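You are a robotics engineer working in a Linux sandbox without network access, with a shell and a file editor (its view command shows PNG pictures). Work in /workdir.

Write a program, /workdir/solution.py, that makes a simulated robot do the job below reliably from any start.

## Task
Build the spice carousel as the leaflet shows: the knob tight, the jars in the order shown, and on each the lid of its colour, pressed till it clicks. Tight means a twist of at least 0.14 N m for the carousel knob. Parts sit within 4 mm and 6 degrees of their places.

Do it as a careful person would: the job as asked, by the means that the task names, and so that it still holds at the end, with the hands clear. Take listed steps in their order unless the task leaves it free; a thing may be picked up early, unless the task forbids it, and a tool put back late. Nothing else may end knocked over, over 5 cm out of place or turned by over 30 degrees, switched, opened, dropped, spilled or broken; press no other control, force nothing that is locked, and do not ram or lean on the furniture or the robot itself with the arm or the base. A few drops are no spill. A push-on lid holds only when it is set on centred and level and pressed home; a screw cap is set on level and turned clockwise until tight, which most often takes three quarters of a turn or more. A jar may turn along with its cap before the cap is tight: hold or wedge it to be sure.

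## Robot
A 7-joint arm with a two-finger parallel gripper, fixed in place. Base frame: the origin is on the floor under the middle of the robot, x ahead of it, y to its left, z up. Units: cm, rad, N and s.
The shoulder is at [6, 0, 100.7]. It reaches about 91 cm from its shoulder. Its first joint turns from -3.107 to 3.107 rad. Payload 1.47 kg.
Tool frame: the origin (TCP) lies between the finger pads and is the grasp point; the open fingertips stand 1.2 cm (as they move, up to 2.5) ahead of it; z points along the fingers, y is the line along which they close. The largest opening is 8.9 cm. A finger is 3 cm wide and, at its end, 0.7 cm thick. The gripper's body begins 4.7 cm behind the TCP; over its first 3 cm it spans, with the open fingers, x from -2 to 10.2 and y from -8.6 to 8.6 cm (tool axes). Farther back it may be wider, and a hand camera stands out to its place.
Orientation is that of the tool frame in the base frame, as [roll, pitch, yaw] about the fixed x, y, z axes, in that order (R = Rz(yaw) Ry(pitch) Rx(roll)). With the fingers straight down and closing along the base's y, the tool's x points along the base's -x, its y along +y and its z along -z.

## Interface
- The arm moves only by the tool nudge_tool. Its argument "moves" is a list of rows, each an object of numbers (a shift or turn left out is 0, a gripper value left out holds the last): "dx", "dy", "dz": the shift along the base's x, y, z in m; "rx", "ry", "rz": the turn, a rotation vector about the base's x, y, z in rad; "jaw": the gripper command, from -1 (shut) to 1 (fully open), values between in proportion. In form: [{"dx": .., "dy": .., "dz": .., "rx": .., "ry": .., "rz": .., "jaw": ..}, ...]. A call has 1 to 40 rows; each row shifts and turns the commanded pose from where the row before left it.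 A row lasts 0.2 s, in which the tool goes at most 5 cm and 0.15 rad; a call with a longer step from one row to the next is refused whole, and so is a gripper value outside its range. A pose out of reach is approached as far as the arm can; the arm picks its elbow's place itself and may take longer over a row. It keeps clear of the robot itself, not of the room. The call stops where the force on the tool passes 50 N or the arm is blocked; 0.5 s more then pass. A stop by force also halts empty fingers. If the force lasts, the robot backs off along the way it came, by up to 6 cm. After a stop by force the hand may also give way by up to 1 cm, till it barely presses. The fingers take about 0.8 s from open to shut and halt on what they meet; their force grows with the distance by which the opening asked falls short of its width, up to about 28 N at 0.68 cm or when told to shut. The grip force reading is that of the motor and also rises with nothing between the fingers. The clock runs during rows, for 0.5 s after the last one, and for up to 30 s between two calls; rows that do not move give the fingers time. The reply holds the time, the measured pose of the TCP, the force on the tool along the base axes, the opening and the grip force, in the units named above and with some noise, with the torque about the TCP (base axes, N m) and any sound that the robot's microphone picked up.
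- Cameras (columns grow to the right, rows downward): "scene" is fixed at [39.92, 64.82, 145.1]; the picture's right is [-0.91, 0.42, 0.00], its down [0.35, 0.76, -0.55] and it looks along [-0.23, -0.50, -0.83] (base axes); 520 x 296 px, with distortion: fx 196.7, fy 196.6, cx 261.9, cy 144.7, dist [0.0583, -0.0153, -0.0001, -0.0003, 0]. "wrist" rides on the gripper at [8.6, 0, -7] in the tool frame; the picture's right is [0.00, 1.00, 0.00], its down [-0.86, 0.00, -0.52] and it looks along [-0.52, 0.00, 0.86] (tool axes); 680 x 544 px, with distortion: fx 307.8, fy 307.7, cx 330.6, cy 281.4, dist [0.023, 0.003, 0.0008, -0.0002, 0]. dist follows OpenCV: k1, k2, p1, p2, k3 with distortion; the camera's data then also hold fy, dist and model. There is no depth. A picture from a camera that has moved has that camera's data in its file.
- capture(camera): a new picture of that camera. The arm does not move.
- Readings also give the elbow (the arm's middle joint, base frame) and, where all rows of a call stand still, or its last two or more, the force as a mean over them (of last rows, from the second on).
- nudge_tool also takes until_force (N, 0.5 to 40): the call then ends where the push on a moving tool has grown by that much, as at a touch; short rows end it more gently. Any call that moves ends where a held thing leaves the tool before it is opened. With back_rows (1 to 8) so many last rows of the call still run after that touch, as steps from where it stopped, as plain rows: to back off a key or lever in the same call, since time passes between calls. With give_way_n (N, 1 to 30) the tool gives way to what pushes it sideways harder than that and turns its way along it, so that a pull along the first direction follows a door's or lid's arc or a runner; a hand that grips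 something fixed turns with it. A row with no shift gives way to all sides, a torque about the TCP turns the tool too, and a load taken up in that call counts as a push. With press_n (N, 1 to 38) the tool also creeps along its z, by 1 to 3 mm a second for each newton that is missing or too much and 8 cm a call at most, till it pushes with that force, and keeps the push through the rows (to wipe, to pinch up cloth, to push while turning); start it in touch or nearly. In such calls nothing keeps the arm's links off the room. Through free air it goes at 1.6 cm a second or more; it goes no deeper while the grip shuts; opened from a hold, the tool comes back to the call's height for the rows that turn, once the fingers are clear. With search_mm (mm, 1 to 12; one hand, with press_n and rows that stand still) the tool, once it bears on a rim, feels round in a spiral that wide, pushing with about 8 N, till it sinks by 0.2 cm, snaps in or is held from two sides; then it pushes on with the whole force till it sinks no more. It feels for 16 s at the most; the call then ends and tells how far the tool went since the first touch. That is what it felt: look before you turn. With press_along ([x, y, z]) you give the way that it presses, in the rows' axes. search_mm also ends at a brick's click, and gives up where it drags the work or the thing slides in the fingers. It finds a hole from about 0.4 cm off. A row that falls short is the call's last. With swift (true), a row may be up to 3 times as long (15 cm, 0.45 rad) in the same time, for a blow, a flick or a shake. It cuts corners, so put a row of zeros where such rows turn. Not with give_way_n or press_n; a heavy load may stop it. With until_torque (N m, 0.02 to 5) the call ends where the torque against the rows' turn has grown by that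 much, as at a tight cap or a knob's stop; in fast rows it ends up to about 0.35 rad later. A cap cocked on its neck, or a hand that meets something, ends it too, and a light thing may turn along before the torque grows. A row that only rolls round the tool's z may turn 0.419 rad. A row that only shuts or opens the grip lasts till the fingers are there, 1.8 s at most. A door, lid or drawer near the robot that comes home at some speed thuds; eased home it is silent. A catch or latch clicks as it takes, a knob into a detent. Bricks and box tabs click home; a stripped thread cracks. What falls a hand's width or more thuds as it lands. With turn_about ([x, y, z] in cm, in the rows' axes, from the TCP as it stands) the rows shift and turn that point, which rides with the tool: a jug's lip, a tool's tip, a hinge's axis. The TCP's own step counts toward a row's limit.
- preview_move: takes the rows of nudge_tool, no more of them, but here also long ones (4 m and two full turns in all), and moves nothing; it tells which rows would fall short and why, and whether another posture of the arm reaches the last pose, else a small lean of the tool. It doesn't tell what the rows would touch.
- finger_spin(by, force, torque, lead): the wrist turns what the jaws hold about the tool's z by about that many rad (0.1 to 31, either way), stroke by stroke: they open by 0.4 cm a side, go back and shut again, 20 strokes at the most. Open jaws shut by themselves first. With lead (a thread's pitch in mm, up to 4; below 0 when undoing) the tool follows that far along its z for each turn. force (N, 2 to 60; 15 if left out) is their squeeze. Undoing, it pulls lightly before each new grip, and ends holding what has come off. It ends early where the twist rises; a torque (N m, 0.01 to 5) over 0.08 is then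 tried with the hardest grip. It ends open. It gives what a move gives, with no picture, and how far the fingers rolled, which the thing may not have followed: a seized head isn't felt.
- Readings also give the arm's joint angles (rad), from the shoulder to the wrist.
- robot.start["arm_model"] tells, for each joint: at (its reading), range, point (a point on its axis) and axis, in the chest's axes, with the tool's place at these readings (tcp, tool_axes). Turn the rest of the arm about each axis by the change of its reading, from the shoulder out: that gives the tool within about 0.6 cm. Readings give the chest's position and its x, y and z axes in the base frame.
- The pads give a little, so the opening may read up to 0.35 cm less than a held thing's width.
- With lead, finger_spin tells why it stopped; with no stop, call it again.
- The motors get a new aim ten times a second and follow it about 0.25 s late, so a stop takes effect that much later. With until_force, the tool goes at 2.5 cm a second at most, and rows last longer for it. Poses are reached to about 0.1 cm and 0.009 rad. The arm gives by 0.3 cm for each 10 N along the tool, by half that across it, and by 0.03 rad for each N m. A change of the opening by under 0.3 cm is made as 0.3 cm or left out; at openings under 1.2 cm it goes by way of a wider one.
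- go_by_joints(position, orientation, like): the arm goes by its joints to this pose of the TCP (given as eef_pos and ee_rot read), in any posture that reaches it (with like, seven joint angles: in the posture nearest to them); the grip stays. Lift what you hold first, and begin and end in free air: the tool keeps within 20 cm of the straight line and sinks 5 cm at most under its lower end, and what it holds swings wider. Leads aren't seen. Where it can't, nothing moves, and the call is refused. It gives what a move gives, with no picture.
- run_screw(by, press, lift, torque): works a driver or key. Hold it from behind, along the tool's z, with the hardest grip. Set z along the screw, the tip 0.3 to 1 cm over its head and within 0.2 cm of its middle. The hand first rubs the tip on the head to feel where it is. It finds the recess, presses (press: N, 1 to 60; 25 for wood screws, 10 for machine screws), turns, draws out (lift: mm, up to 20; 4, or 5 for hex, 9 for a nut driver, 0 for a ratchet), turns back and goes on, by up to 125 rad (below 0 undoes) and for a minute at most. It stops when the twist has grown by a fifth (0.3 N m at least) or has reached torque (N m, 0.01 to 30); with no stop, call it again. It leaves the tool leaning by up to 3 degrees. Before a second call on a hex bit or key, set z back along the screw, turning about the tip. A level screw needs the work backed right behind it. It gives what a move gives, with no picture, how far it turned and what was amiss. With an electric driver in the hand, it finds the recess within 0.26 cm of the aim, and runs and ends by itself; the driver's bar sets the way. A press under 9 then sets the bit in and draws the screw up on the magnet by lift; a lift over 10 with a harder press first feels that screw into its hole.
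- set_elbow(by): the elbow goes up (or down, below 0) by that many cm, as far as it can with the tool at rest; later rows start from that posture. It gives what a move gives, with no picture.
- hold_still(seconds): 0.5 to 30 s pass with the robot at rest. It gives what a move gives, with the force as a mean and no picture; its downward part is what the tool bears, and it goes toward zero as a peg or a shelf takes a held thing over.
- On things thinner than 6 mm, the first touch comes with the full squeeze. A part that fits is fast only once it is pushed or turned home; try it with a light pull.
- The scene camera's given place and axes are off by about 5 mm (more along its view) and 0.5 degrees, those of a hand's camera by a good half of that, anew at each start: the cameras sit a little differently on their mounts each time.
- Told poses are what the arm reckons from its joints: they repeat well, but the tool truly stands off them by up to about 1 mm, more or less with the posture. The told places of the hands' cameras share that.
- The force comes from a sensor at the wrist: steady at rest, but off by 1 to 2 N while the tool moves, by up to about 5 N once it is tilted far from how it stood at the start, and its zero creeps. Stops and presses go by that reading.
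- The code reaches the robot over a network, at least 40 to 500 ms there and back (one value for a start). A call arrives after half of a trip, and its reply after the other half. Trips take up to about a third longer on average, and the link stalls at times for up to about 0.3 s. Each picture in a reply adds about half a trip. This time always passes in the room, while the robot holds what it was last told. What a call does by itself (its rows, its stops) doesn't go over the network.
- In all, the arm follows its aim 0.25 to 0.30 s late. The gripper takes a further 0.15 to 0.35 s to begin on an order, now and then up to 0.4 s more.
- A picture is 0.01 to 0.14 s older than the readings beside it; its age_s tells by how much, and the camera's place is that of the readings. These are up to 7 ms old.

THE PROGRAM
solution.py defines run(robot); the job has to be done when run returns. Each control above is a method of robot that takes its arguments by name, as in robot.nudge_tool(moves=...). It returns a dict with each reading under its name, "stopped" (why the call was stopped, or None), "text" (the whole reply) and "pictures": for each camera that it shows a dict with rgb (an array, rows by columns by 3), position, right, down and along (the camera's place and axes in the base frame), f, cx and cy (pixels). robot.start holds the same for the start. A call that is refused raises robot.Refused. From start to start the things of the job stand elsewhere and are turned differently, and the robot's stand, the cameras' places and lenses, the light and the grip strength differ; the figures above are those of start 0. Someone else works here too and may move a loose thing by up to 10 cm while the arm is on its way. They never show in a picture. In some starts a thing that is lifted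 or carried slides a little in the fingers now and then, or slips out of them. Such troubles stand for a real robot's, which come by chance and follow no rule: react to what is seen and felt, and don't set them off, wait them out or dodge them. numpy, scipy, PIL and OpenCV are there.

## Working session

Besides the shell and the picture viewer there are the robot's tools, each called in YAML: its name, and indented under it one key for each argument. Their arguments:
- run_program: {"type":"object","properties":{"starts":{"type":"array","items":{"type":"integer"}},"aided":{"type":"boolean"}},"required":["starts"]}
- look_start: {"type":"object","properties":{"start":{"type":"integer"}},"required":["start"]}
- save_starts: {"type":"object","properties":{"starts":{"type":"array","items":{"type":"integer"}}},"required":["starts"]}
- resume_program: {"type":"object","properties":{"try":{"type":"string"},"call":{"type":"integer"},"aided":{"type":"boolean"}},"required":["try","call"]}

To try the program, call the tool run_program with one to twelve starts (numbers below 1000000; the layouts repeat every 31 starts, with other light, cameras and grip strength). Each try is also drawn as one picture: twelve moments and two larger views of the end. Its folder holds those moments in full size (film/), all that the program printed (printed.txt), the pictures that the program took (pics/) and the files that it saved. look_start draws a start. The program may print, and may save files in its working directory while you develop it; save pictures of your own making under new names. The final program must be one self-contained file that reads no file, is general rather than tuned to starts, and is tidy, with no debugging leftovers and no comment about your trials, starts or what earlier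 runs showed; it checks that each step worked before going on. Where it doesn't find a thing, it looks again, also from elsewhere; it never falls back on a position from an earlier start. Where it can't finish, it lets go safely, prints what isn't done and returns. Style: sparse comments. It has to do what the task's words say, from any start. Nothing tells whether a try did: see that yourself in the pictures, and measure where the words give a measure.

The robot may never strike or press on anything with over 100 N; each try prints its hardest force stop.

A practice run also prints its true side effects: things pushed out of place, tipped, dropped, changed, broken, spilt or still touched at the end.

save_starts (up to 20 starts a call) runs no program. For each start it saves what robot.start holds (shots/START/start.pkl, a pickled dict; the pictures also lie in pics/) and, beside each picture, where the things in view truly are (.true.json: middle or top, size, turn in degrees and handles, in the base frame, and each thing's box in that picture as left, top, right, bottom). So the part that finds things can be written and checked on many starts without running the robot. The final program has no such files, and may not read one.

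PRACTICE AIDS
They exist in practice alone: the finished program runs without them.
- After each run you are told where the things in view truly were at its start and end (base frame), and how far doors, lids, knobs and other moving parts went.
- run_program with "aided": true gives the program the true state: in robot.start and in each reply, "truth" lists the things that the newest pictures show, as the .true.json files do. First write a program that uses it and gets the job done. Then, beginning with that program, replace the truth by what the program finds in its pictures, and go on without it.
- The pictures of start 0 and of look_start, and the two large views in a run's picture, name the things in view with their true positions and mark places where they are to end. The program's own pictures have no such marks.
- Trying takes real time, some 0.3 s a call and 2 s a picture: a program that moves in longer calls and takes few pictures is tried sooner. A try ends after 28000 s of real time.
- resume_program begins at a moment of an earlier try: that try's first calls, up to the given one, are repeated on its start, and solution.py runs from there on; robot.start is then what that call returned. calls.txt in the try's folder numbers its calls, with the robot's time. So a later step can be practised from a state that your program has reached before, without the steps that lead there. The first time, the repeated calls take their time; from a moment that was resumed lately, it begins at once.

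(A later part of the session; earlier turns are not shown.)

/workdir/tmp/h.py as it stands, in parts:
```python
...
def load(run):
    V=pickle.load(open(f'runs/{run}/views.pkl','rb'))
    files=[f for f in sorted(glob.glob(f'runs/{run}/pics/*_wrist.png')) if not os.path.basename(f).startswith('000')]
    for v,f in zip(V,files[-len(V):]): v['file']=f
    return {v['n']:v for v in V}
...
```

run_program:
  starts: [199,200,201,202,203,204,205,206,207,208,209,210]

```text
start 199: the program ran to its end; ended at 829 s after 301 calls; force stops 0; side effects: none; picture: runs/043_start199/film.png
truly, at the start (base frame, cm): carousel base middle [64.8, 15.5, 81.3], turned -75.0 degrees; bamboo turntable middle [67.0, 37.9, 76.0], turned 154.0 degrees; bamboo jar ring middle [64.0, -8.2, 75.5], turned -87.0 degrees; steel sleeve middle [49.7, 24.6, 76.3], turned -140.0 degrees; red spice jar middle [42.1, 12.1, 77.5], turned -83.0 degrees; yellow spice jar middle [41.4, 39.7, 77.5], turned 105.0 degrees; green spice jar middle [42.2, 47.1, 77.5], turned 45.0 degrees; orange spice jar middle [52.1, 10.4, 77.5], turned 178.0 degrees; blue spice jar middle [49.2, 18.6, 77.5], turned -88.0 degrees; black spice jar middle [49.2, 35.4, 77.5], turned -100.0 degrees; carousel knob middle [39.8, 30.0, 75.6], turned -10.0 degrees; red jar lid middle [42.2, -3.4, 74.8], turned -78.0 degrees; yellow jar lid middle [49.4, -14.2, 74.8], turned 96.0 degrees; green jar lid middle [49.2, 3.2, 74.8], turned 104.0 degrees; orange jar lid middle [42.7, 4.4, 74.8], turned -99.0 degrees; blue jar lid middle [40.2, -11.3, 74.8], turned 109.0 degrees
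truly, at the end (base frame, cm): bamboo turntable middle [64.8, 15.4, 77.8], turned 151.0 degrees; bamboo jar ring middle [64.8, 15.6, 81.3], turned -74.0 degrees; steel sleeve middle [64.8, 15.5, 85.1], turned -144.0 degrees; red spice jar middle [68.8, 19.9, 80.1], turned -65.0 degrees; yellow spice jar middle [63.1, 21.2, 80.1], turned 105.0 degrees; green spice jar middle [59.2, 17.0, 80.1], turned -115.0 degrees; orange spice jar middle [60.8, 11.3, 80.1], turned -169.0 degrees; blue spice jar middle [66.6, 9.9, 80.1], turned -90.0 degrees; black spice jar middle [70.6, 14.3, 80.1], turned -100.0 degrees; carousel knob middle [64.8, 15.5, 89.1], turned -2.0 degrees; red jar lid middle [68.8, 19.9, 83.3], turned -56.0 degrees; yellow jar lid middle [63.1, 21.2, 83.3], turned 110.0 degrees; green jar lid middle [59.2, 17.0, 83.3], turned 100.0 degrees; orange jar lid middle [60.8, 11.3, 83.3], turned -50.0 degrees; blue jar lid middle [66.6, 9.9, 83.3], turned 38.0 degrees; black jar lid middle [70.6, 14.3, 83.3], turned -74.0 degrees

start 200: the program ran to its end; ended at 740 s after 276 calls; force stops 0; side effects: none; picture: runs/043_start200/film.png
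truly, at the start (base frame, cm): carousel base middle [40.6, 48.4, 81.3], turned -43.0 degrees; bamboo turntable middle [27.2, 63.4, 76.0], turned -53.0 degrees; bamboo jar ring middle [57.3, 39.0, 75.5], turned -139.0 degrees; steel sleeve middle [27.6, 38.0, 76.3], turned 105.0 degrees; red spice jar middle [14.7, 72.8, 77.5], turned 58.0 degrees; yellow spice jar middle [23.5, 45.4, 77.5], turned -171.0 degrees; green spice jar middle [5.6, 62.6, 77.5], turned -161.0 degrees; orange spice jar middle [47.0, 59.7, 77.5], turned 157.0 degrees; blue spice jar middle [15.8, 52.5, 77.5], turned 162.0 degrees; black spice jar middle [12.2, 45.2, 77.5], turned -113.0 degrees; carousel knob middle [43.6, 29.0, 75.6], turned -12.0 degrees; red jar lid middle [35.7, 30.8, 74.8], turned -51.0 degrees; yellow jar lid middle [51.0, 15.5, 74.8], turned 99.0 degrees; green jar lid middle [23.0, 31.8, 74.8], turned 74.0 degrees; orange jar lid middle [30.0, 26.6, 74.8], turned -99.0 degrees; blue jar lid middle [39.7, 18.8, 74.8], turned -19.0 degrees
truly, at the end (base frame, cm): bamboo turntable middle [40.7, 48.4, 77.8], turned -45.0 degrees; bamboo jar ring middle [40.7, 48.5, 81.3], turned -150.0 degrees; steel sleeve middle [40.7, 48.5, 85.1], turned 105.0 degrees; red spice jar middle [40.7, 54.4, 80.1], turned -145.0 degrees; yellow spice jar middle [35.6, 51.5, 80.1], turned -163.0 degrees; green spice jar middle [35.6, 45.6, 80.1], turned 65.0 degrees; orange spice jar middle [40.7, 42.6, 80.1], turned 158.0 degrees; blue spice jar middle [45.9, 45.6, 80.1], turned 161.0 degrees; black spice jar middle [45.8, 51.4, 80.1], turned -136.0 degrees; carousel knob middle [40.6, 48.4, 89.1], turned -3.0 degrees; red jar lid middle [40.7, 54.4, 83.3], turned -7.0 degrees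; yellow jar lid middle [35.6, 51.5, 83.3], turned 114.0 degrees; green jar lid middle [35.6, 45.6, 83.3], turned 75.0 degrees; orange jar lid middle [40.7, 42.6, 83.3], turned -128.0 degrees; blue jar lid middle [45.9, 45.6, 83.3], turned -42.0 degrees; black jar lid middle [45.8, 51.4, 83.3], turned 50.0 degrees

start 201: the program ran to its end; ended at 794 s after 291 calls; force stops 0; side effects: none; picture: runs/043_start201/film.png
truly, at the start (base frame, cm): carousel base middle [41.1, 54.2, 81.3], turned -49.0 degrees; bamboo turntable middle [27.5, 75.5, 76.0], turned -27.0 degrees; bamboo jar ring middle [60.8, 44.4, 75.5], turned 61.0 degrees; steel sleeve middle [46.5, 32.8, 76.3], turned -124.0 degrees; red spice jar middle [14.2, 63.8, 77.5], turned -108.0 degrees; yellow spice jar middle [10.8, 55.6, 77.5], turned -4.0 degrees; green spice jar middle [1.8, 61.3, 77.5], turned 149.0 degrees; orange spice jar middle [46.8, 68.4, 77.5], turned 76.0 degrees; blue spice jar middle [23.3, 55.3, 77.5], turned 66.0 degrees; black spice jar middle [9.9, 69.9, 77.5], turned 55.0 degrees; carousel knob middle [52.3, 61.2, 75.6], turned -24.0 degrees; red jar lid middle [27.6, 45.1, 74.8], turned 78.0 degrees; yellow jar lid middle [40.6, 26.1, 74.8], turned 121.0 degrees; green jar lid middle [35.7, 39.6, 74.8], turned 31.0 degrees; orange jar lid middle [18.1, 50.1, 74.8], turned -110.0 degrees; blue jar lid middle [47.8, 20.5, 74.8], turned 26.0 degrees
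truly, at the end (base frame, cm): bamboo turntable middle [41.1, 54.3, 77.8], turned -27.0 degrees; bamboo jar ring middle [41.1, 54.3, 81.3], turned 81.0 degrees; steel sleeve middle [41.2, 54.2, 85.1], turned -126.0 degrees; red spice jar middle [46.6, 56.6, 80.1], turned -114.0 degrees; yellow spice jar middle [42.0, 60.2, 80.1], turned -6.0 degrees; green spice jar middle [36.4, 58.0, 80.1], turned -83.0 degrees; orange spice jar middle [35.7, 52.3, 80.1], turned 24.0 degrees; blue spice jar middle [40.4, 48.5, 80.1], turned 68.0 degrees; black spice jar middle [45.8, 50.7, 80.1], turned 54.0 degrees; carousel knob middle [41.1, 54.2, 89.1], turned 22.0 degrees; red jar lid middle [46.6, 56.6, 83.3], turned 49.0 degrees; yellow jar lid middle [42.0, 60.2, 83.3], turned 121.0 degrees; green jar lid middle [36.4, 58.0, 83.3], turned -135.0 degrees; orange jar lid middle [35.7, 52.3, 83.3], turned -116.0 degrees; blue jar lid middle [40.4, 48.5, 83.3], turned -26.0 degrees; black jar lid middle [45.8, 50.7, 83.3], turned -11.0 degrees

start 202: the program ran to its end; ended at 855 s after 308 calls; force stops 0; side effects: none; picture: runs/043_start202/film.png
truly, at the start (base frame, cm): carousel base middle [39.2, 60.8, 81.3], turned 132.0 degrees; bamboo turntable middle [19.6, 76.4, 76.0], turned 25.0 degrees; bamboo jar ring middle [65.4, 45.1, 75.5], turned 39.0 degrees; steel sleeve middle [26.8, 58.1, 76.3], turned 91.0 degrees; red spice jar middle [13.4, 52.2, 77.5], turned -154.0 degrees; yellow spice jar middle [3.5, 51.2, 77.5], turned 26.0 degrees; green spice jar middle [18.8, 41.0, 77.5], turned 41.0 degrees; orange spice jar middle [28.1, 47.7, 77.5], turned -93.0 degrees; blue spice jar middle [8.0, 64.6, 77.5], turned -76.0 degrees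; black spice jar middle [-1.0, 65.2, 77.5], turned -131.0 degrees; carousel knob middle [31.0, 36.8, 75.6], turned 59.0 degrees; red jar lid middle [42.5, 44.6, 74.8], turned -63.0 degrees; yellow jar lid middle [50.5, 24.9, 74.8], turned 65.0 degrees; green jar lid middle [47.1, 37.4, 74.8], turned -105.0 degrees; orange jar lid middle [32.7, 27.6, 74.8], turned 22.0 degrees; blue jar lid middle [35.3, 17.4, 74.8], turned 157.0 degrees
truly, at the end (base frame, cm): bamboo turntable middle [38.6, 59.6, 77.8], turned 29.0 degrees; bamboo jar ring middle [38.6, 59.7, 81.3], turned 32.0 degrees; steel sleeve middle [38.6, 59.7, 85.1], turned 92.0 degrees; red spice jar middle [38.7, 53.8, 80.1], turned -151.0 degrees; yellow spice jar middle [43.8, 57.0, 80.1], turned -27.0 degrees; green spice jar middle [43.7, 62.8, 80.1], turned 41.0 degrees; orange spice jar middle [38.5, 65.7, 80.1], turned -77.0 degrees; blue spice jar middle [33.4, 62.6, 80.1], turned -23.0 degrees; black spice jar middle [33.6, 56.7, 80.1], turned 94.0 degrees; carousel knob middle [38.6, 59.6, 89.1], turned 67.0 degrees; red jar lid middle [38.7, 53.8, 83.3], turned -65.0 degrees; yellow jar lid middle [43.8, 57.0, 83.3], turned -41.0 degrees; green jar lid middle [43.7, 62.8, 83.3], turned -104.0 degrees; orange jar lid middle [38.5, 65.7, 83.3], turned 25.0 degrees; blue jar lid middle [33.4, 62.6, 83.3], turned -165.0 degrees; black jar lid middle [33.6, 56.7, 83.3], turned -115.0 degrees

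start 203: the program ran to its end; ended at 888 s after 301 calls; force stops 0; side effects: none; picture: runs/043_start203/film.png
truly, at the start (base frame, cm): carousel base middle [42.7, 58.3, 81.3], turned -168.0 degrees; bamboo turntable middle [25.7, 75.0, 76.0], turned -37.0 degrees; bamboo jar ring middle [57.8, 43.7, 75.5], turned -45.0 degrees; steel sleeve middle [24.5, 55.1, 76.3], turned 38.0 degrees; red spice jar middle [30.1, 46.0, 77.5], turned 20.0 degrees; yellow spice jar middle [17.0, 51.8, 77.5], turned 83.0 degrees; green spice jar middle [19.1, 61.7, 77.5], turned -52.0 degrees; orange spice jar middle [26.1, 37.5, 77.5], turned 132.0 degrees; blue spice jar middle [7.3, 58.6, 77.5], turned 130.0 degrees; black spice jar middle [1.8, 62.6, 77.5], turned -43.0 degrees; carousel knob middle [43.1, 19.2, 75.6], turned -107.0 degrees; red jar lid middle [37.4, 26.8, 74.8], turned 65.0 degrees; yellow jar lid middle [53.2, 23.0, 74.8], turned 172.0 degrees; green jar lid middle [22.1, 43.7, 74.8], turned -151.0 degrees; orange jar lid middle [33.2, 34.2, 74.8], turned -43.0 degrees; blue jar lid middle [38.9, 42.1, 74.8], turned 133.0 degrees
truly, at the end (base frame, cm): bamboo turntable middle [42.0, 57.6, 77.8], turned -49.0 degrees; bamboo jar ring middle [42.0, 57.7, 81.3], turned -27.0 degrees; steel sleeve middle [42.1, 57.7, 85.1], turned 27.0 degrees; red spice jar middle [37.0, 54.6, 80.1], turned 22.0 degrees; yellow spice jar middle [42.3, 51.9, 80.1], turned 87.0 degrees; green spice jar middle [47.3, 55.1, 80.1], turned -34.0 degrees; orange spice jar middle [47.0, 60.8, 80.1], turned 131.0 degrees; blue spice jar middle [41.8, 63.7, 80.1], turned 133.0 degrees; black spice jar middle [36.8, 60.5, 80.1], turned 94.0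 degrees; carousel knob middle [42.0, 57.7, 89.1], turned -123.0 degrees; red jar lid middle [37.0, 54.6, 83.3], turned 36.0 degrees; yellow jar lid middle [42.3, 51.9, 83.3], turned -29.0 degrees; green jar lid middle [47.3, 55.1, 83.3], turned -151.0 degrees; orange jar lid middle [47.0, 60.8, 83.3], turned -44.0 degrees; blue jar lid middle [41.8, 63.7, 83.3], turned 166.0 degrees; black jar lid middle [36.8, 60.5, 83.3], turned -126.0 degrees

start 204: the program ran to its end; ended at 821 s after 288 calls; force stops 0; side effects: none; picture: runs/043_start204/film.png
truly, at the start (base frame, cm): carousel base middle [40.4, 48.8, 81.3], turned 46.0 degrees; bamboo turntable middle [23.4, 70.4, 76.0], turned 51.0 degrees; bamboo jar ring middle [59.9, 39.7, 75.5], turned 52.0 degrees; steel sleeve middle [23.9, 33.4, 76.3], turned -112.0 degrees; red spice jar middle [34.6, 36.6, 77.5], turned 164.0 degrees; yellow spice jar middle [13.8, 48.1, 77.5], turned -124.0 degrees; green spice jar middle [4.3, 60.9, 77.5], turned 21.0 degrees; orange spice jar middle [27.7, 40.7, 77.5], turned -161.0 degrees; blue spice jar middle [12.5, 56.7, 77.5], turned -5.0 degrees; black spice jar middle [39.3, 64.4, 77.5], turned -79.0 degrees; carousel knob middle [34.2, 58.4, 75.6], turned 54.0 degrees; red jar lid middle [41.1, 19.1, 74.8], turned -164.0 degrees; yellow jar lid middle [57.3, 20.9, 74.8], turned 78.0 degrees; green jar lid middle [52.8, 53.7, 74.8], turned 160.0 degrees; orange jar lid middle [40.0, 29.3, 74.8], turned 19.0 degrees; blue jar lid middle [49.4, 15.2, 74.8], turned -53.0 degrees
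truly, at the end (base frame, cm): bamboo turntable middle [40.5, 48.8, 77.8], turned 46.0 degrees; bamboo jar ring middle [40.4, 48.9, 81.3], turned 79.0 degrees; steel sleeve middle [40.4, 48.9, 85.1], turned -115.0 degrees; red spice jar middle [41.4, 54.8, 80.1], turned 156.0 degrees; yellow spice jar middle [35.9, 52.6, 80.1], turned -124.0 degrees; green spice jar middle [34.9, 46.9, 80.1], turned -122.0 degrees; orange spice jar middle [39.2, 42.9, 80.1], turned -143.0 degrees; blue spice jar middle [44.9, 45.0, 80.1], turned -5.0 degrees; black spice jar middle [46.0, 50.8, 80.1], turned -69.0 degrees; carousel knob middle [40.4, 48.8, 89.1], turned 62.0 degrees; red jar lid middle [41.4, 54.8, 83.3], turned -165.0 degrees; yellow jar lid middle [35.9, 52.6, 83.3], turned 77.0 degrees; green jar lid middle [34.9, 46.9, 83.3], turned -37.0 degrees; orange jar lid middle [39.2, 42.9, 83.3], turned 11.0 degrees; blue jar lid middle [44.9, 45.0, 83.3], turned 142.0 degrees; black jar lid middle [46.0, 50.8, 83.3], turned -7.0 degrees

start 205: the program ran to its end; ended at 758 s after 287 calls; force stops 0; side effects: none; picture: runs/043_start205/film.png
truly, at the start (base frame, cm): carousel base middle [39.3, 57.1, 81.3], turned -42.0 degrees; bamboo turntable middle [21.8, 82.5, 76.0], turned 132.0 degrees; bamboo jar ring middle [58.1, 46.8, 75.5], turned 147.0 degrees; steel sleeve middle [24.2, 51.8, 76.3], turned -101.0 degrees; red spice jar middle [34.3, 75.9, 77.5], turned 36.0 degrees; yellow spice jar middle [28.4, 67.0, 77.5], turned 158.0 degrees; green spice jar middle [10.8, 67.8, 77.5], turned -119.0 degrees; orange spice jar middle [21.6, 62.7, 77.5], turned -110.0 degrees; blue spice jar middle [14.1, 49.2, 77.5], turned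 -40.0 degrees; black spice jar middle [2.9, 70.3, 77.5], turned -63.0 degrees; carousel knob middle [30.6, 45.5, 75.6], turned -89.0 degrees; red jar lid middle [30.4, 35.2, 74.8], turned -54.0 degrees; yellow jar lid middle [48.9, 30.4, 74.8], turned 103.0 degrees; green jar lid middle [49.2, 65.5, 74.8], turned -172.0 degrees; orange jar lid middle [37.1, 41.4, 74.8], turned -52.0 degrees; blue jar lid middle [37.1, 26.6, 74.8], turned -5.0 degrees
truly, at the end (base frame, cm): bamboo turntable middle [39.2, 57.2, 77.8], turned 132.0 degrees; bamboo jar ring middle [39.3, 57.1, 81.3], turned 148.0 degrees; steel sleeve middle [39.3, 57.2, 85.1], turned -101.0 degrees; red spice jar middle [39.1, 51.3, 80.1], turned 44.0 degrees; yellow spice jar middle [44.2, 54.1, 80.1], turned 143.0 degrees; green spice jar middle [44.5, 59.8, 80.1], turned -134.0 degrees; orange spice jar middle [39.4, 63.0, 80.1], turned -111.0 degrees; blue spice jar middle [34.3, 60.2, 80.1], turned -40.0 degrees; black spice jar middle [34.1, 54.5, 80.1], turned 133.0 degrees; carousel knob middle [39.3, 57.1, 89.1], turned -81.0 degrees; red jar lid middle [39.1, 51.3, 83.3], turned -54.0 degrees; yellow jar lid middle [44.2, 54.1, 83.3], turned 5.0 degrees; green jar lid middle [44.5, 59.8, 83.3], turned -111.0 degrees; orange jar lid middle [39.4, 63.0, 83.3], turned -30.0 degrees; blue jar lid middle [34.3, 60.2, 83.3], turned 13.0 degrees; black jar lid middle [34.1, 54.5, 83.3], turned 34.0 degrees

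start 206: the program ran to its end; ended at 878 s after 323 calls; force stops 0; side effects: none; picture: runs/043_start206/film.png
truly, at the start (base frame, cm): carousel base middle [75.9, 6.2, 81.3], turned 170.0 degrees; bamboo turntable middle [73.0, 27.7, 76.0], turned -98.0 degrees; bamboo jar ring middle [76.5, -13.8, 75.5], turned -83.0 degrees; steel sleeve middle [57.7, -5.7, 76.3], turned -40.0 degrees; red spice jar middle [49.9, 20.7, 77.5], turned -152.0 degrees; yellow spice jar middle [47.9, 13.5, 77.5], turned 20.0 degrees; green spice jar middle [43.1, 35.6, 77.5], turned 82.0 degrees; orange spice jar middle [58.0, 19.3, 77.5], turned -156.0 degrees; blue spice jar middle [57.9, 31.2, 77.5], turned -100.0 degrees; black spice jar middle [50.2, 36.4, 77.5], turned 164.0 degrees; carousel knob middle [55.2, 9.7, 75.6], turned 3.0 degrees; red jar lid middle [51.6, -8.2, 74.8], turned -69.0 degrees; yellow jar lid middle [77.6, -29.8, 74.8], turned -119.0 degrees; green jar lid middle [63.4, 5.3, 74.8], turned -81.0 degrees; orange jar lid middle [53.3, 0.3, 74.8], turned 0.0 degrees; blue jar lid middle [57.7, -16.5, 74.8], turned 148.0 degrees
truly, at the end (base frame, cm): bamboo turntable middle [73.9, 6.4, 77.8], turned -97.0 degrees; bamboo jar ring middle [74.0, 6.5, 81.3], turned -82.0 degrees; steel sleeve middle [74.0, 6.5, 85.1], turned -39.0 degrees; red spice jar middle [68.7, 8.7, 80.1], turned -152.0 degrees; yellow spice jar middle [69.4, 2.9, 80.1], turned 17.0 degrees; green spice jar middle [74.9, 0.6, 80.1], turned 119.0 degrees; orange spice jar middle [79.5, 4.1, 80.1], turned -167.0 degrees; blue spice jar middle [78.7, 9.9, 80.1], turned -104.0 degrees; black spice jar middle [73.3, 12.3, 80.1], turned -75.0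 degrees; carousel knob middle [73.9, 6.5, 89.1], turned 4.0 degrees; red jar lid middle [68.7, 8.7, 83.3], turned -92.0 degrees; yellow jar lid middle [69.4, 2.9, 83.3], turned 21.0 degrees; green jar lid middle [74.9, 0.6, 83.3], turned -57.0 degrees; orange jar lid middle [79.5, 4.1, 83.3], turned -7.0 degrees; blue jar lid middle [78.7, 9.9, 83.3], turned 149.0 degrees; black jar lid middle [73.3, 12.3, 83.3], turned 2.0 degrees

start 207: the program ran to its end; ended at 775 s after 282 calls; force stops 0; side effects: none; picture: runs/043_start207/film.png
truly, at the start (base frame, cm): carousel base middle [51.6, 7.3, 81.3], turned -92.0 degrees; bamboo turntable middle [52.8, 25.8, 76.0], turned -86.0 degrees; bamboo jar ring middle [62.2, -17.2, 75.5], turned -96.0 degrees; steel sleeve middle [26.4, 24.7, 76.3], turned -150.0 degrees; red spice jar middle [38.8, 17.5, 77.5], turned 158.0 degrees; yellow spice jar middle [26.9, 1.6, 77.5], turned 50.0 degrees; green spice jar middle [56.8, 40.6, 77.5], turned -40.0 degrees; orange spice jar middle [30.7, 9.5, 77.5], turned 173.0 degrees; blue spice jar middle [33.9, 29.4, 77.5], turned 121.0 degrees; black spice jar middle [31.5, 37.2, 77.5], turned 30.0 degrees; carousel knob middle [45.4, -5.3, 75.6], turned 15.0 degrees; red jar lid middle [38.4, -3.8, 74.8], turned -70.0 degrees; yellow jar lid middle [38.4, -11.6, 74.8], turned 37.0 degrees; green jar lid middle [62.8, -0.5, 74.8], turned -81.0 degrees; orange jar lid middle [29.4, -9.0, 74.8], turned -149.0 degrees; blue jar lid middle [30.5, -22.5, 74.8], turned -125.0 degrees
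truly, at the end (base frame, cm): bamboo turntable middle [51.6, 7.2, 77.8], turned -107.0 degrees; bamboo jar ring middle [51.7, 7.2, 81.3], turned -76.0 degrees; steel sleeve middle [51.6, 7.2, 85.1], turned -158.0 degrees; red spice jar middle [47.5, 3.0, 80.1], turned 159.0 degrees; yellow spice jar middle [53.1, 1.4, 80.1], turned 46.0 degrees; green spice jar middle [57.4, 5.5, 80.1], turned 5.0 degrees; orange spice jar middle [55.9, 11.2, 80.1], turned 178.0 degrees; blue spice jar middle [50.3, 12.8, 80.1], turned 122.0 degrees; black spice jar middle [46.0, 8.8, 80.1], turned -134.0 degrees; carousel knob middle [51.6, 7.2, 89.1], turned 23.0 degrees; red jar lid middle [47.5, 3.0, 83.3], turned -76.0 degrees; yellow jar lid middle [53.1, 1.4, 83.3], turned 36.0 degrees; green jar lid middle [57.4, 5.5, 83.3], turned -65.0 degrees; orange jar lid middle [55.9, 11.2, 83.3], turned -142.0 degrees; blue jar lid middle [50.3, 12.8, 83.3], turned -95.0 degrees; black jar lid middle [46.0, 8.8, 83.3], turned 57.0 degrees

start 208: the program ran to its end; ended at 839 s after 326 calls; force stops 0; side effects: none; picture: runs/043_start208/film.png
truly, at the start (base frame, cm): carousel base middle [42.6, 59.5, 81.3], turned -48.0 degrees; bamboo turntable middle [27.4, 81.5, 76.0], turned -90.0 degrees; bamboo jar ring middle [59.3, 45.1, 75.5], turned -42.0 degrees; steel sleeve middle [15.9, 53.4, 76.3], turned 26.0 degrees; red spice jar middle [26.8, 52.3, 77.5], turned -79.0 degrees; yellow spice jar middle [29.8, 45.3, 77.5], turned -130.0 degrees; green spice jar middle [3.4, 65.2, 77.5], turned -105.0 degrees; orange spice jar middle [23.4, 58.8, 77.5], turned -47.0 degrees; blue spice jar middle [21.1, 47.0, 77.5], turned -172.0 degrees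; black spice jar middle [14.6, 71.0, 77.5], turned -44.0 degrees; carousel knob middle [40.7, 41.5, 75.6], turned -98.0 degrees; red jar lid middle [35.2, 50.5, 74.8], turned -108.0 degrees; yellow jar lid middle [52.7, 31.5, 74.8], turned -116.0 degrees; green jar lid middle [56.3, 65.5, 74.8], turned 156.0 degrees; orange jar lid middle [32.9, 35.1, 74.8], turned -109.0 degrees; blue jar lid middle [62.0, 28.9, 74.8], turned -130.0 degrees
truly, at the end (base frame, cm): bamboo turntable middle [42.0, 57.9, 77.8], turned -96.0 degrees; bamboo jar ring middle [42.0, 57.9, 81.3], turned -34.0 degrees; steel sleeve middle [42.0, 57.9, 85.1], turned 29.0 degrees; red spice jar middle [42.4, 63.8, 80.1], turned -79.0 degrees; yellow spice jar middle [37.2, 61.3, 80.1], turned -99.0 degrees; green spice jar middle [36.7, 55.4, 80.1], turned 105.0 degrees; orange spice jar middle [41.7, 52.1, 80.1], turned -46.0 degrees; blue spice jar middle [46.9, 54.7, 80.1], turned -172.0 degrees; black spice jar middle [47.3, 60.6, 80.1], turned -72.0 degrees; carousel knob middle [42.0, 57.8, 89.1], turned -95.0 degrees; red jar lid middle [42.4, 63.8, 83.3], turned -4.0 degrees; yellow jar lid middle [37.2, 61.3, 83.3], turned -72.0 degrees; green jar lid middle [36.7, 55.4, 83.3], turned -166.0 degrees; orange jar lid middle [41.7, 52.1, 83.3], turned -137.0 degrees; blue jar lid middle [46.9, 54.7, 83.3], turned 37.0 degrees; black jar lid middle [47.3, 60.6, 83.3], turned -134.0 degrees

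start 209: the program ran to its end; ended at 753 s after 291 calls; force stops 0; side effects: none; picture: runs/043_start209/film.png
truly, at the start (base frame, cm): carousel base middle [61.8, 17.0, 81.3], turned -90.0 degrees; bamboo turntable middle [66.7, 42.5, 76.0], turned -72.0 degrees; bamboo jar ring middle [65.1, -8.6, 75.5], turned -179.0 degrees; steel sleeve middle [52.1, 28.0, 76.3], turned -96.0 degrees; red spice jar middle [50.6, 34.4, 77.5], turned 161.0 degrees; yellow spice jar middle [41.1, 10.2, 77.5], turned 13.0 degrees; green spice jar middle [40.3, 18.3, 77.5], turned -39.0 degrees; orange spice jar middle [48.9, 20.5, 77.5], turned -112.0 degrees; blue spice jar middle [47.7, 43.0, 77.5], turned -84.0 degrees; black spice jar middle [40.0, 49.4, 77.5], turned 53.0 degrees; carousel knob middle [39.5, 36.4, 75.6], turned 162.0 degrees; red jar lid middle [68.7, 5.4, 74.8], turned 17.0 degrees; yellow jar lid middle [45.2, 2.2, 74.8], turned -63.0 degrees; green jar lid middle [47.0, -14.3, 74.8], turned 80.0 degrees; orange jar lid middle [55.8, 5.4, 74.8], turned 98.0 degrees; blue jar lid middle [42.7, -4.7, 74.8], turned -88.0 degrees
truly, at the end (base frame, cm): bamboo turntable middle [61.9, 17.0, 77.8], turned -73.0 degrees; bamboo jar ring middle [61.9, 17.0, 81.3], turned -135.0 degrees; steel sleeve middle [61.9, 17.0, 85.1], turned -105.0 degrees; red spice jar middle [66.0, 21.3, 80.1], turned 162.0 degrees; yellow spice jar middle [60.4, 22.8, 80.1], turned 22.0 degrees; green spice jar middle [56.2, 18.7, 80.1], turned -47.0 degrees; orange spice jar middle [57.7, 12.9, 80.1], turned -102.0 degrees; blue spice jar middle [63.4, 11.5, 80.1], turned -62.0 degrees; black spice jar middle [67.6, 15.5, 80.1], turned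 106.0 degrees; carousel knob middle [61.8, 17.0, 89.1], turned 169.0 degrees; red jar lid middle [66.0, 21.3, 83.3], turned 86.0 degrees; yellow jar lid middle [60.4, 22.8, 83.3], turned -62.0 degrees; green jar lid middle [56.2, 18.7, 83.3], turned 155.0 degrees; orange jar lid middle [57.7, 12.9, 83.3], turned 63.0 degrees; blue jar lid middle [63.4, 11.5, 83.3], turned -105.0 degrees; black jar lid middle [67.6, 15.5, 83.3], turned -34.0 degrees

start 210: the program ran to its end; ended at 751 s after 278 calls; force stops 0; side effects: none; picture: runs/043_start210/film.png
truly, at the start (base frame, cm): carousel base middle [66.9, 2.4, 81.3], turned -8.0 degrees; bamboo turntable middle [70.7, 21.8, 76.0], turned -177.0 degrees; bamboo jar ring middle [71.4, -17.1, 75.5], turned -93.0 degrees; steel sleeve middle [46.0, 4.9, 76.3], turned -38.0 degrees; red spice jar middle [53.1, 5.3, 77.5], turned -10.0 degrees; yellow spice jar middle [55.2, 14.5, 77.5], turned 2.0 degrees; green spice jar middle [51.4, 32.2, 77.5], turned -69.0 degrees; orange spice jar middle [50.1, 25.2, 77.5], turned 171.0 degrees; blue spice jar middle [43.4, 16.6, 77.5], turned -104.0 degrees; black spice jar middle [61.4, 36.4, 77.5], turned 62.0 degrees; carousel knob middle [52.1, -8.8, 75.6], turned 154.0 degrees; red jar lid middle [39.3, -2.1, 74.8], turned -72.0 degrees; yellow jar lid middle [46.4, -1.7, 74.8], turned -179.0 degrees; green jar lid middle [39.8, -29.7, 74.8], turned -131.0 degrees; orange jar lid middle [52.4, -26.9, 74.8], turned -43.0 degrees; blue jar lid middle [67.9, -31.8, 74.8], turned -96.0 degrees
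truly, at the end (base frame, cm): bamboo turntable middle [66.8, 2.3, 77.8], turned -179.0 degrees; bamboo jar ring middle [66.9, 2.4, 81.3], turned -82.0 degrees; steel sleeve middle [66.9, 2.4, 85.1], turned -41.0 degrees; red spice jar middle [72.5, 0.2, 80.1], turned 3.0 degrees; yellow spice jar middle [71.5, 6.1, 80.1], turned 5.0 degrees; green spice jar middle [66.2, 8.3, 80.1], turned 58.0 degrees; orange spice jar middle [61.4, 4.4, 80.1], turned 170.0 degrees; blue spice jar middle [62.4, -1.4, 80.1], turned -105.0 degrees; black spice jar middle [67.9, -3.6, 80.1], turned 84.0 degrees; carousel knob middle [66.9, 2.4, 89.1], turned 156.0 degrees; red jar lid middle [72.5, 0.2, 83.3], turned -73.0 degrees; yellow jar lid middle [71.5, 6.1, 83.3], turned -134.0 degrees; green jar lid middle [66.2, 8.3, 83.3], turned -116.0 degrees; orange jar lid middle [61.4, 4.4, 83.3], turned -52.0 degrees; blue jar lid middle [62.4, -1.4, 83.3], turned 13.0 degrees; black jar lid middle [67.9, -3.6, 83.3], turned -65.0 degrees
```

```bash
cd /workdir && cat > tmp/t54.py <<'E'
import os,json,glob,sys
import numpy as np
from PIL import Image, ImageDraw
ims=[]
for d in sorted(glob.glob('runs/043_start*')):
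    calls=[l.split() for l in open(d+'/calls.txt')]
    fs=sorted(f for f in os.listdir(d+'/pics') if f.endswith('png') and not f.startswith('000'))
    caps=[i for i,c in enumerate(calls) if c[3]=='capture']
    assert len(caps)==len(fs)
    W=[(i,f,json.load(open(f'{d}/pics/{f[:-4]}.json'))['position'][2]) for i,f in zip(caps,fs) if 'wrist' in f]
    first=[k for k,w in enumerate(W) if abs(w[2]-126)<0.6]
    spins=sum(c[3]=='finger_spin' for c in calls)
    print(d,'surveys at',[W[k][0]+1 for k in first],'spins',spins,'printed:',open(d+'/printed.txt').read().strip() or '-')
    for k in first[1:]:
        i=W[k][0]; j=W[k-1][0]
        print('   ',' '.join(f"{c[0]}:{c[1]}:{c[3][0]}" for c in calls[j-4:i+1]))
        for m in (k-2,k-1,k+1):
            t=Image.open(f'{d}/pics/{W[m][1]}').resize((283,227)); ImageDraw.Draw(t).text((3,3),d[-3:]+' call %d'%(W[m][0]+1),fill=(255,255,0)); ims.append(t)
n=6; im=Image.new('RGB',(283*n,227*((len(ims)+n-1)//n)))
for k,t in enumerate(ims): im.paste(t,(283*(k%n),227*(k//n)))
im.save('tmp/m.png')
E
python tmp/t54.py
```

```text
runs/043_start199 surveys at [16, 105] spins 4 printed: -
    98:371.3:c 99:389.7:n 100:389.8:c 101:394.5:n 102:394.6:c 103:396.0:n 104:400.4:n 105:400.5:c
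runs/043_start200 surveys at [7] spins 4 printed: -
runs/043_start201 surveys at [7] spins 4 printed: -
runs/043_start202 surveys at [6, 153] spins 4 printed: -
    143:497.7:c 144:501.5:n 145:501.7:c 146:506.5:n 147:506.8:c 148:509.0:n 149:511.1:n 150:512.1:n 151:513.8:n 152:518.4:n 153:518.6:c
runs/043_start203 surveys at [6, 82] spins 4 printed: -
    75:185.8:c 76:189.4:n 77:189.7:c 78:195.6:n 79:195.9:c 80:197.8:n 81:203.5:n 82:203.8:c
runs/043_start204 surveys at [7, 91] spins 4 printed: -
    83:327.0:c 84:341.8:n 85:342.0:c 86:346.9:n 87:347.1:c 88:349.5:n 89:358.4:n 90:359.8:n 91:360.0:c
runs/043_start205 surveys at [6] spins 4 printed: -
runs/043_start206 surveys at [11, 24, 169] spins 4 printed: -
    17:29.6:c 18:44.1:n 19:44.3:c 20:50.1:n 21:50.2:c 22:52.0:n 23:58.2:n 24:58.3:c
    158:518.8:c 159:523.8:n 160:523.9:c 161:528.8:n 162:528.9:c 163:531.1:n 164:532.6:n 165:533.6:n 166:534.4:n 167:535.9:n 168:542.2:n 169:542.4:c
runs/043_start207 surveys at [6] spins 4 printed: -
runs/043_start208 surveys at [6, 74] spins 4 printed: -
    66:139.6:n 67:143.9:n 68:144.1:c 69:149.5:n 70:149.6:c 71:151.3:n 72:152.7:s 73:159.7:n 74:159.9:c
runs/043_start209 surveys at [11] spins 4 printed: -
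runs/043_start210 surveys at [7] spins 4 printed: -
```

View /workdir/tmp/m.png

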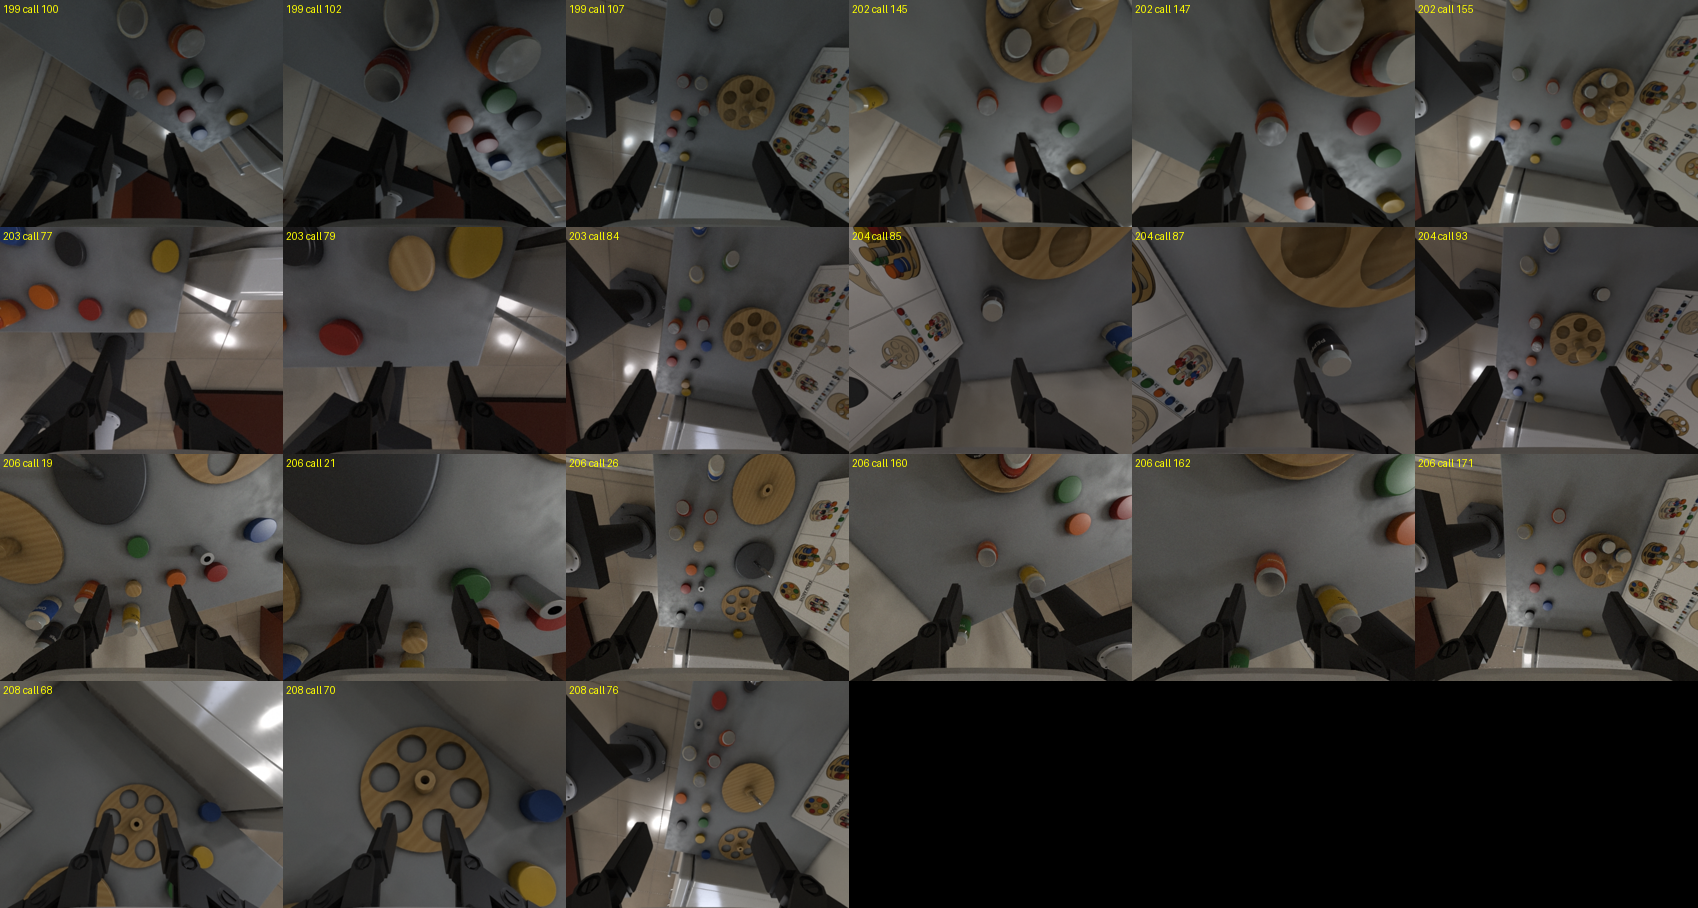

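View /workdir/runs/043_start206/film.png

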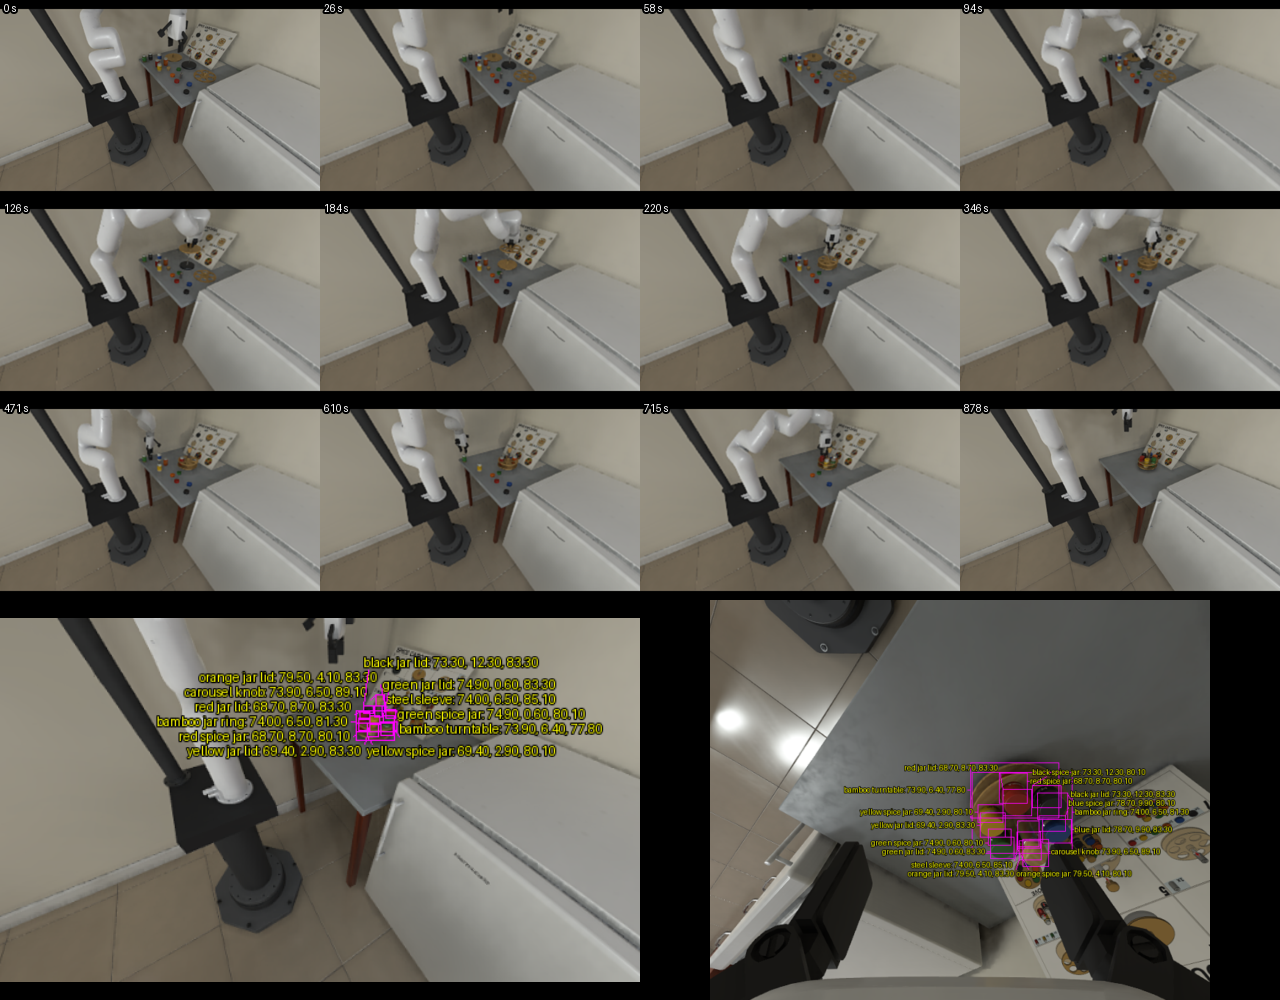

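```bash
cd /workdir && cmp solution.py runs/043_start210/solution.py && echo same; grep -n "^import\|^from" solution.py; grep -c "open(\|DEV\|truth" solution.py; awk 'length>120' solution.py | wc -l
```

```text
same
2:import contextlib
3:import functools
5:import cv2
6:import numpy as np
7:from scipy.optimize import linear_sum_assignment
8:from scipy.spatial.transform import Rotation
0
0
```

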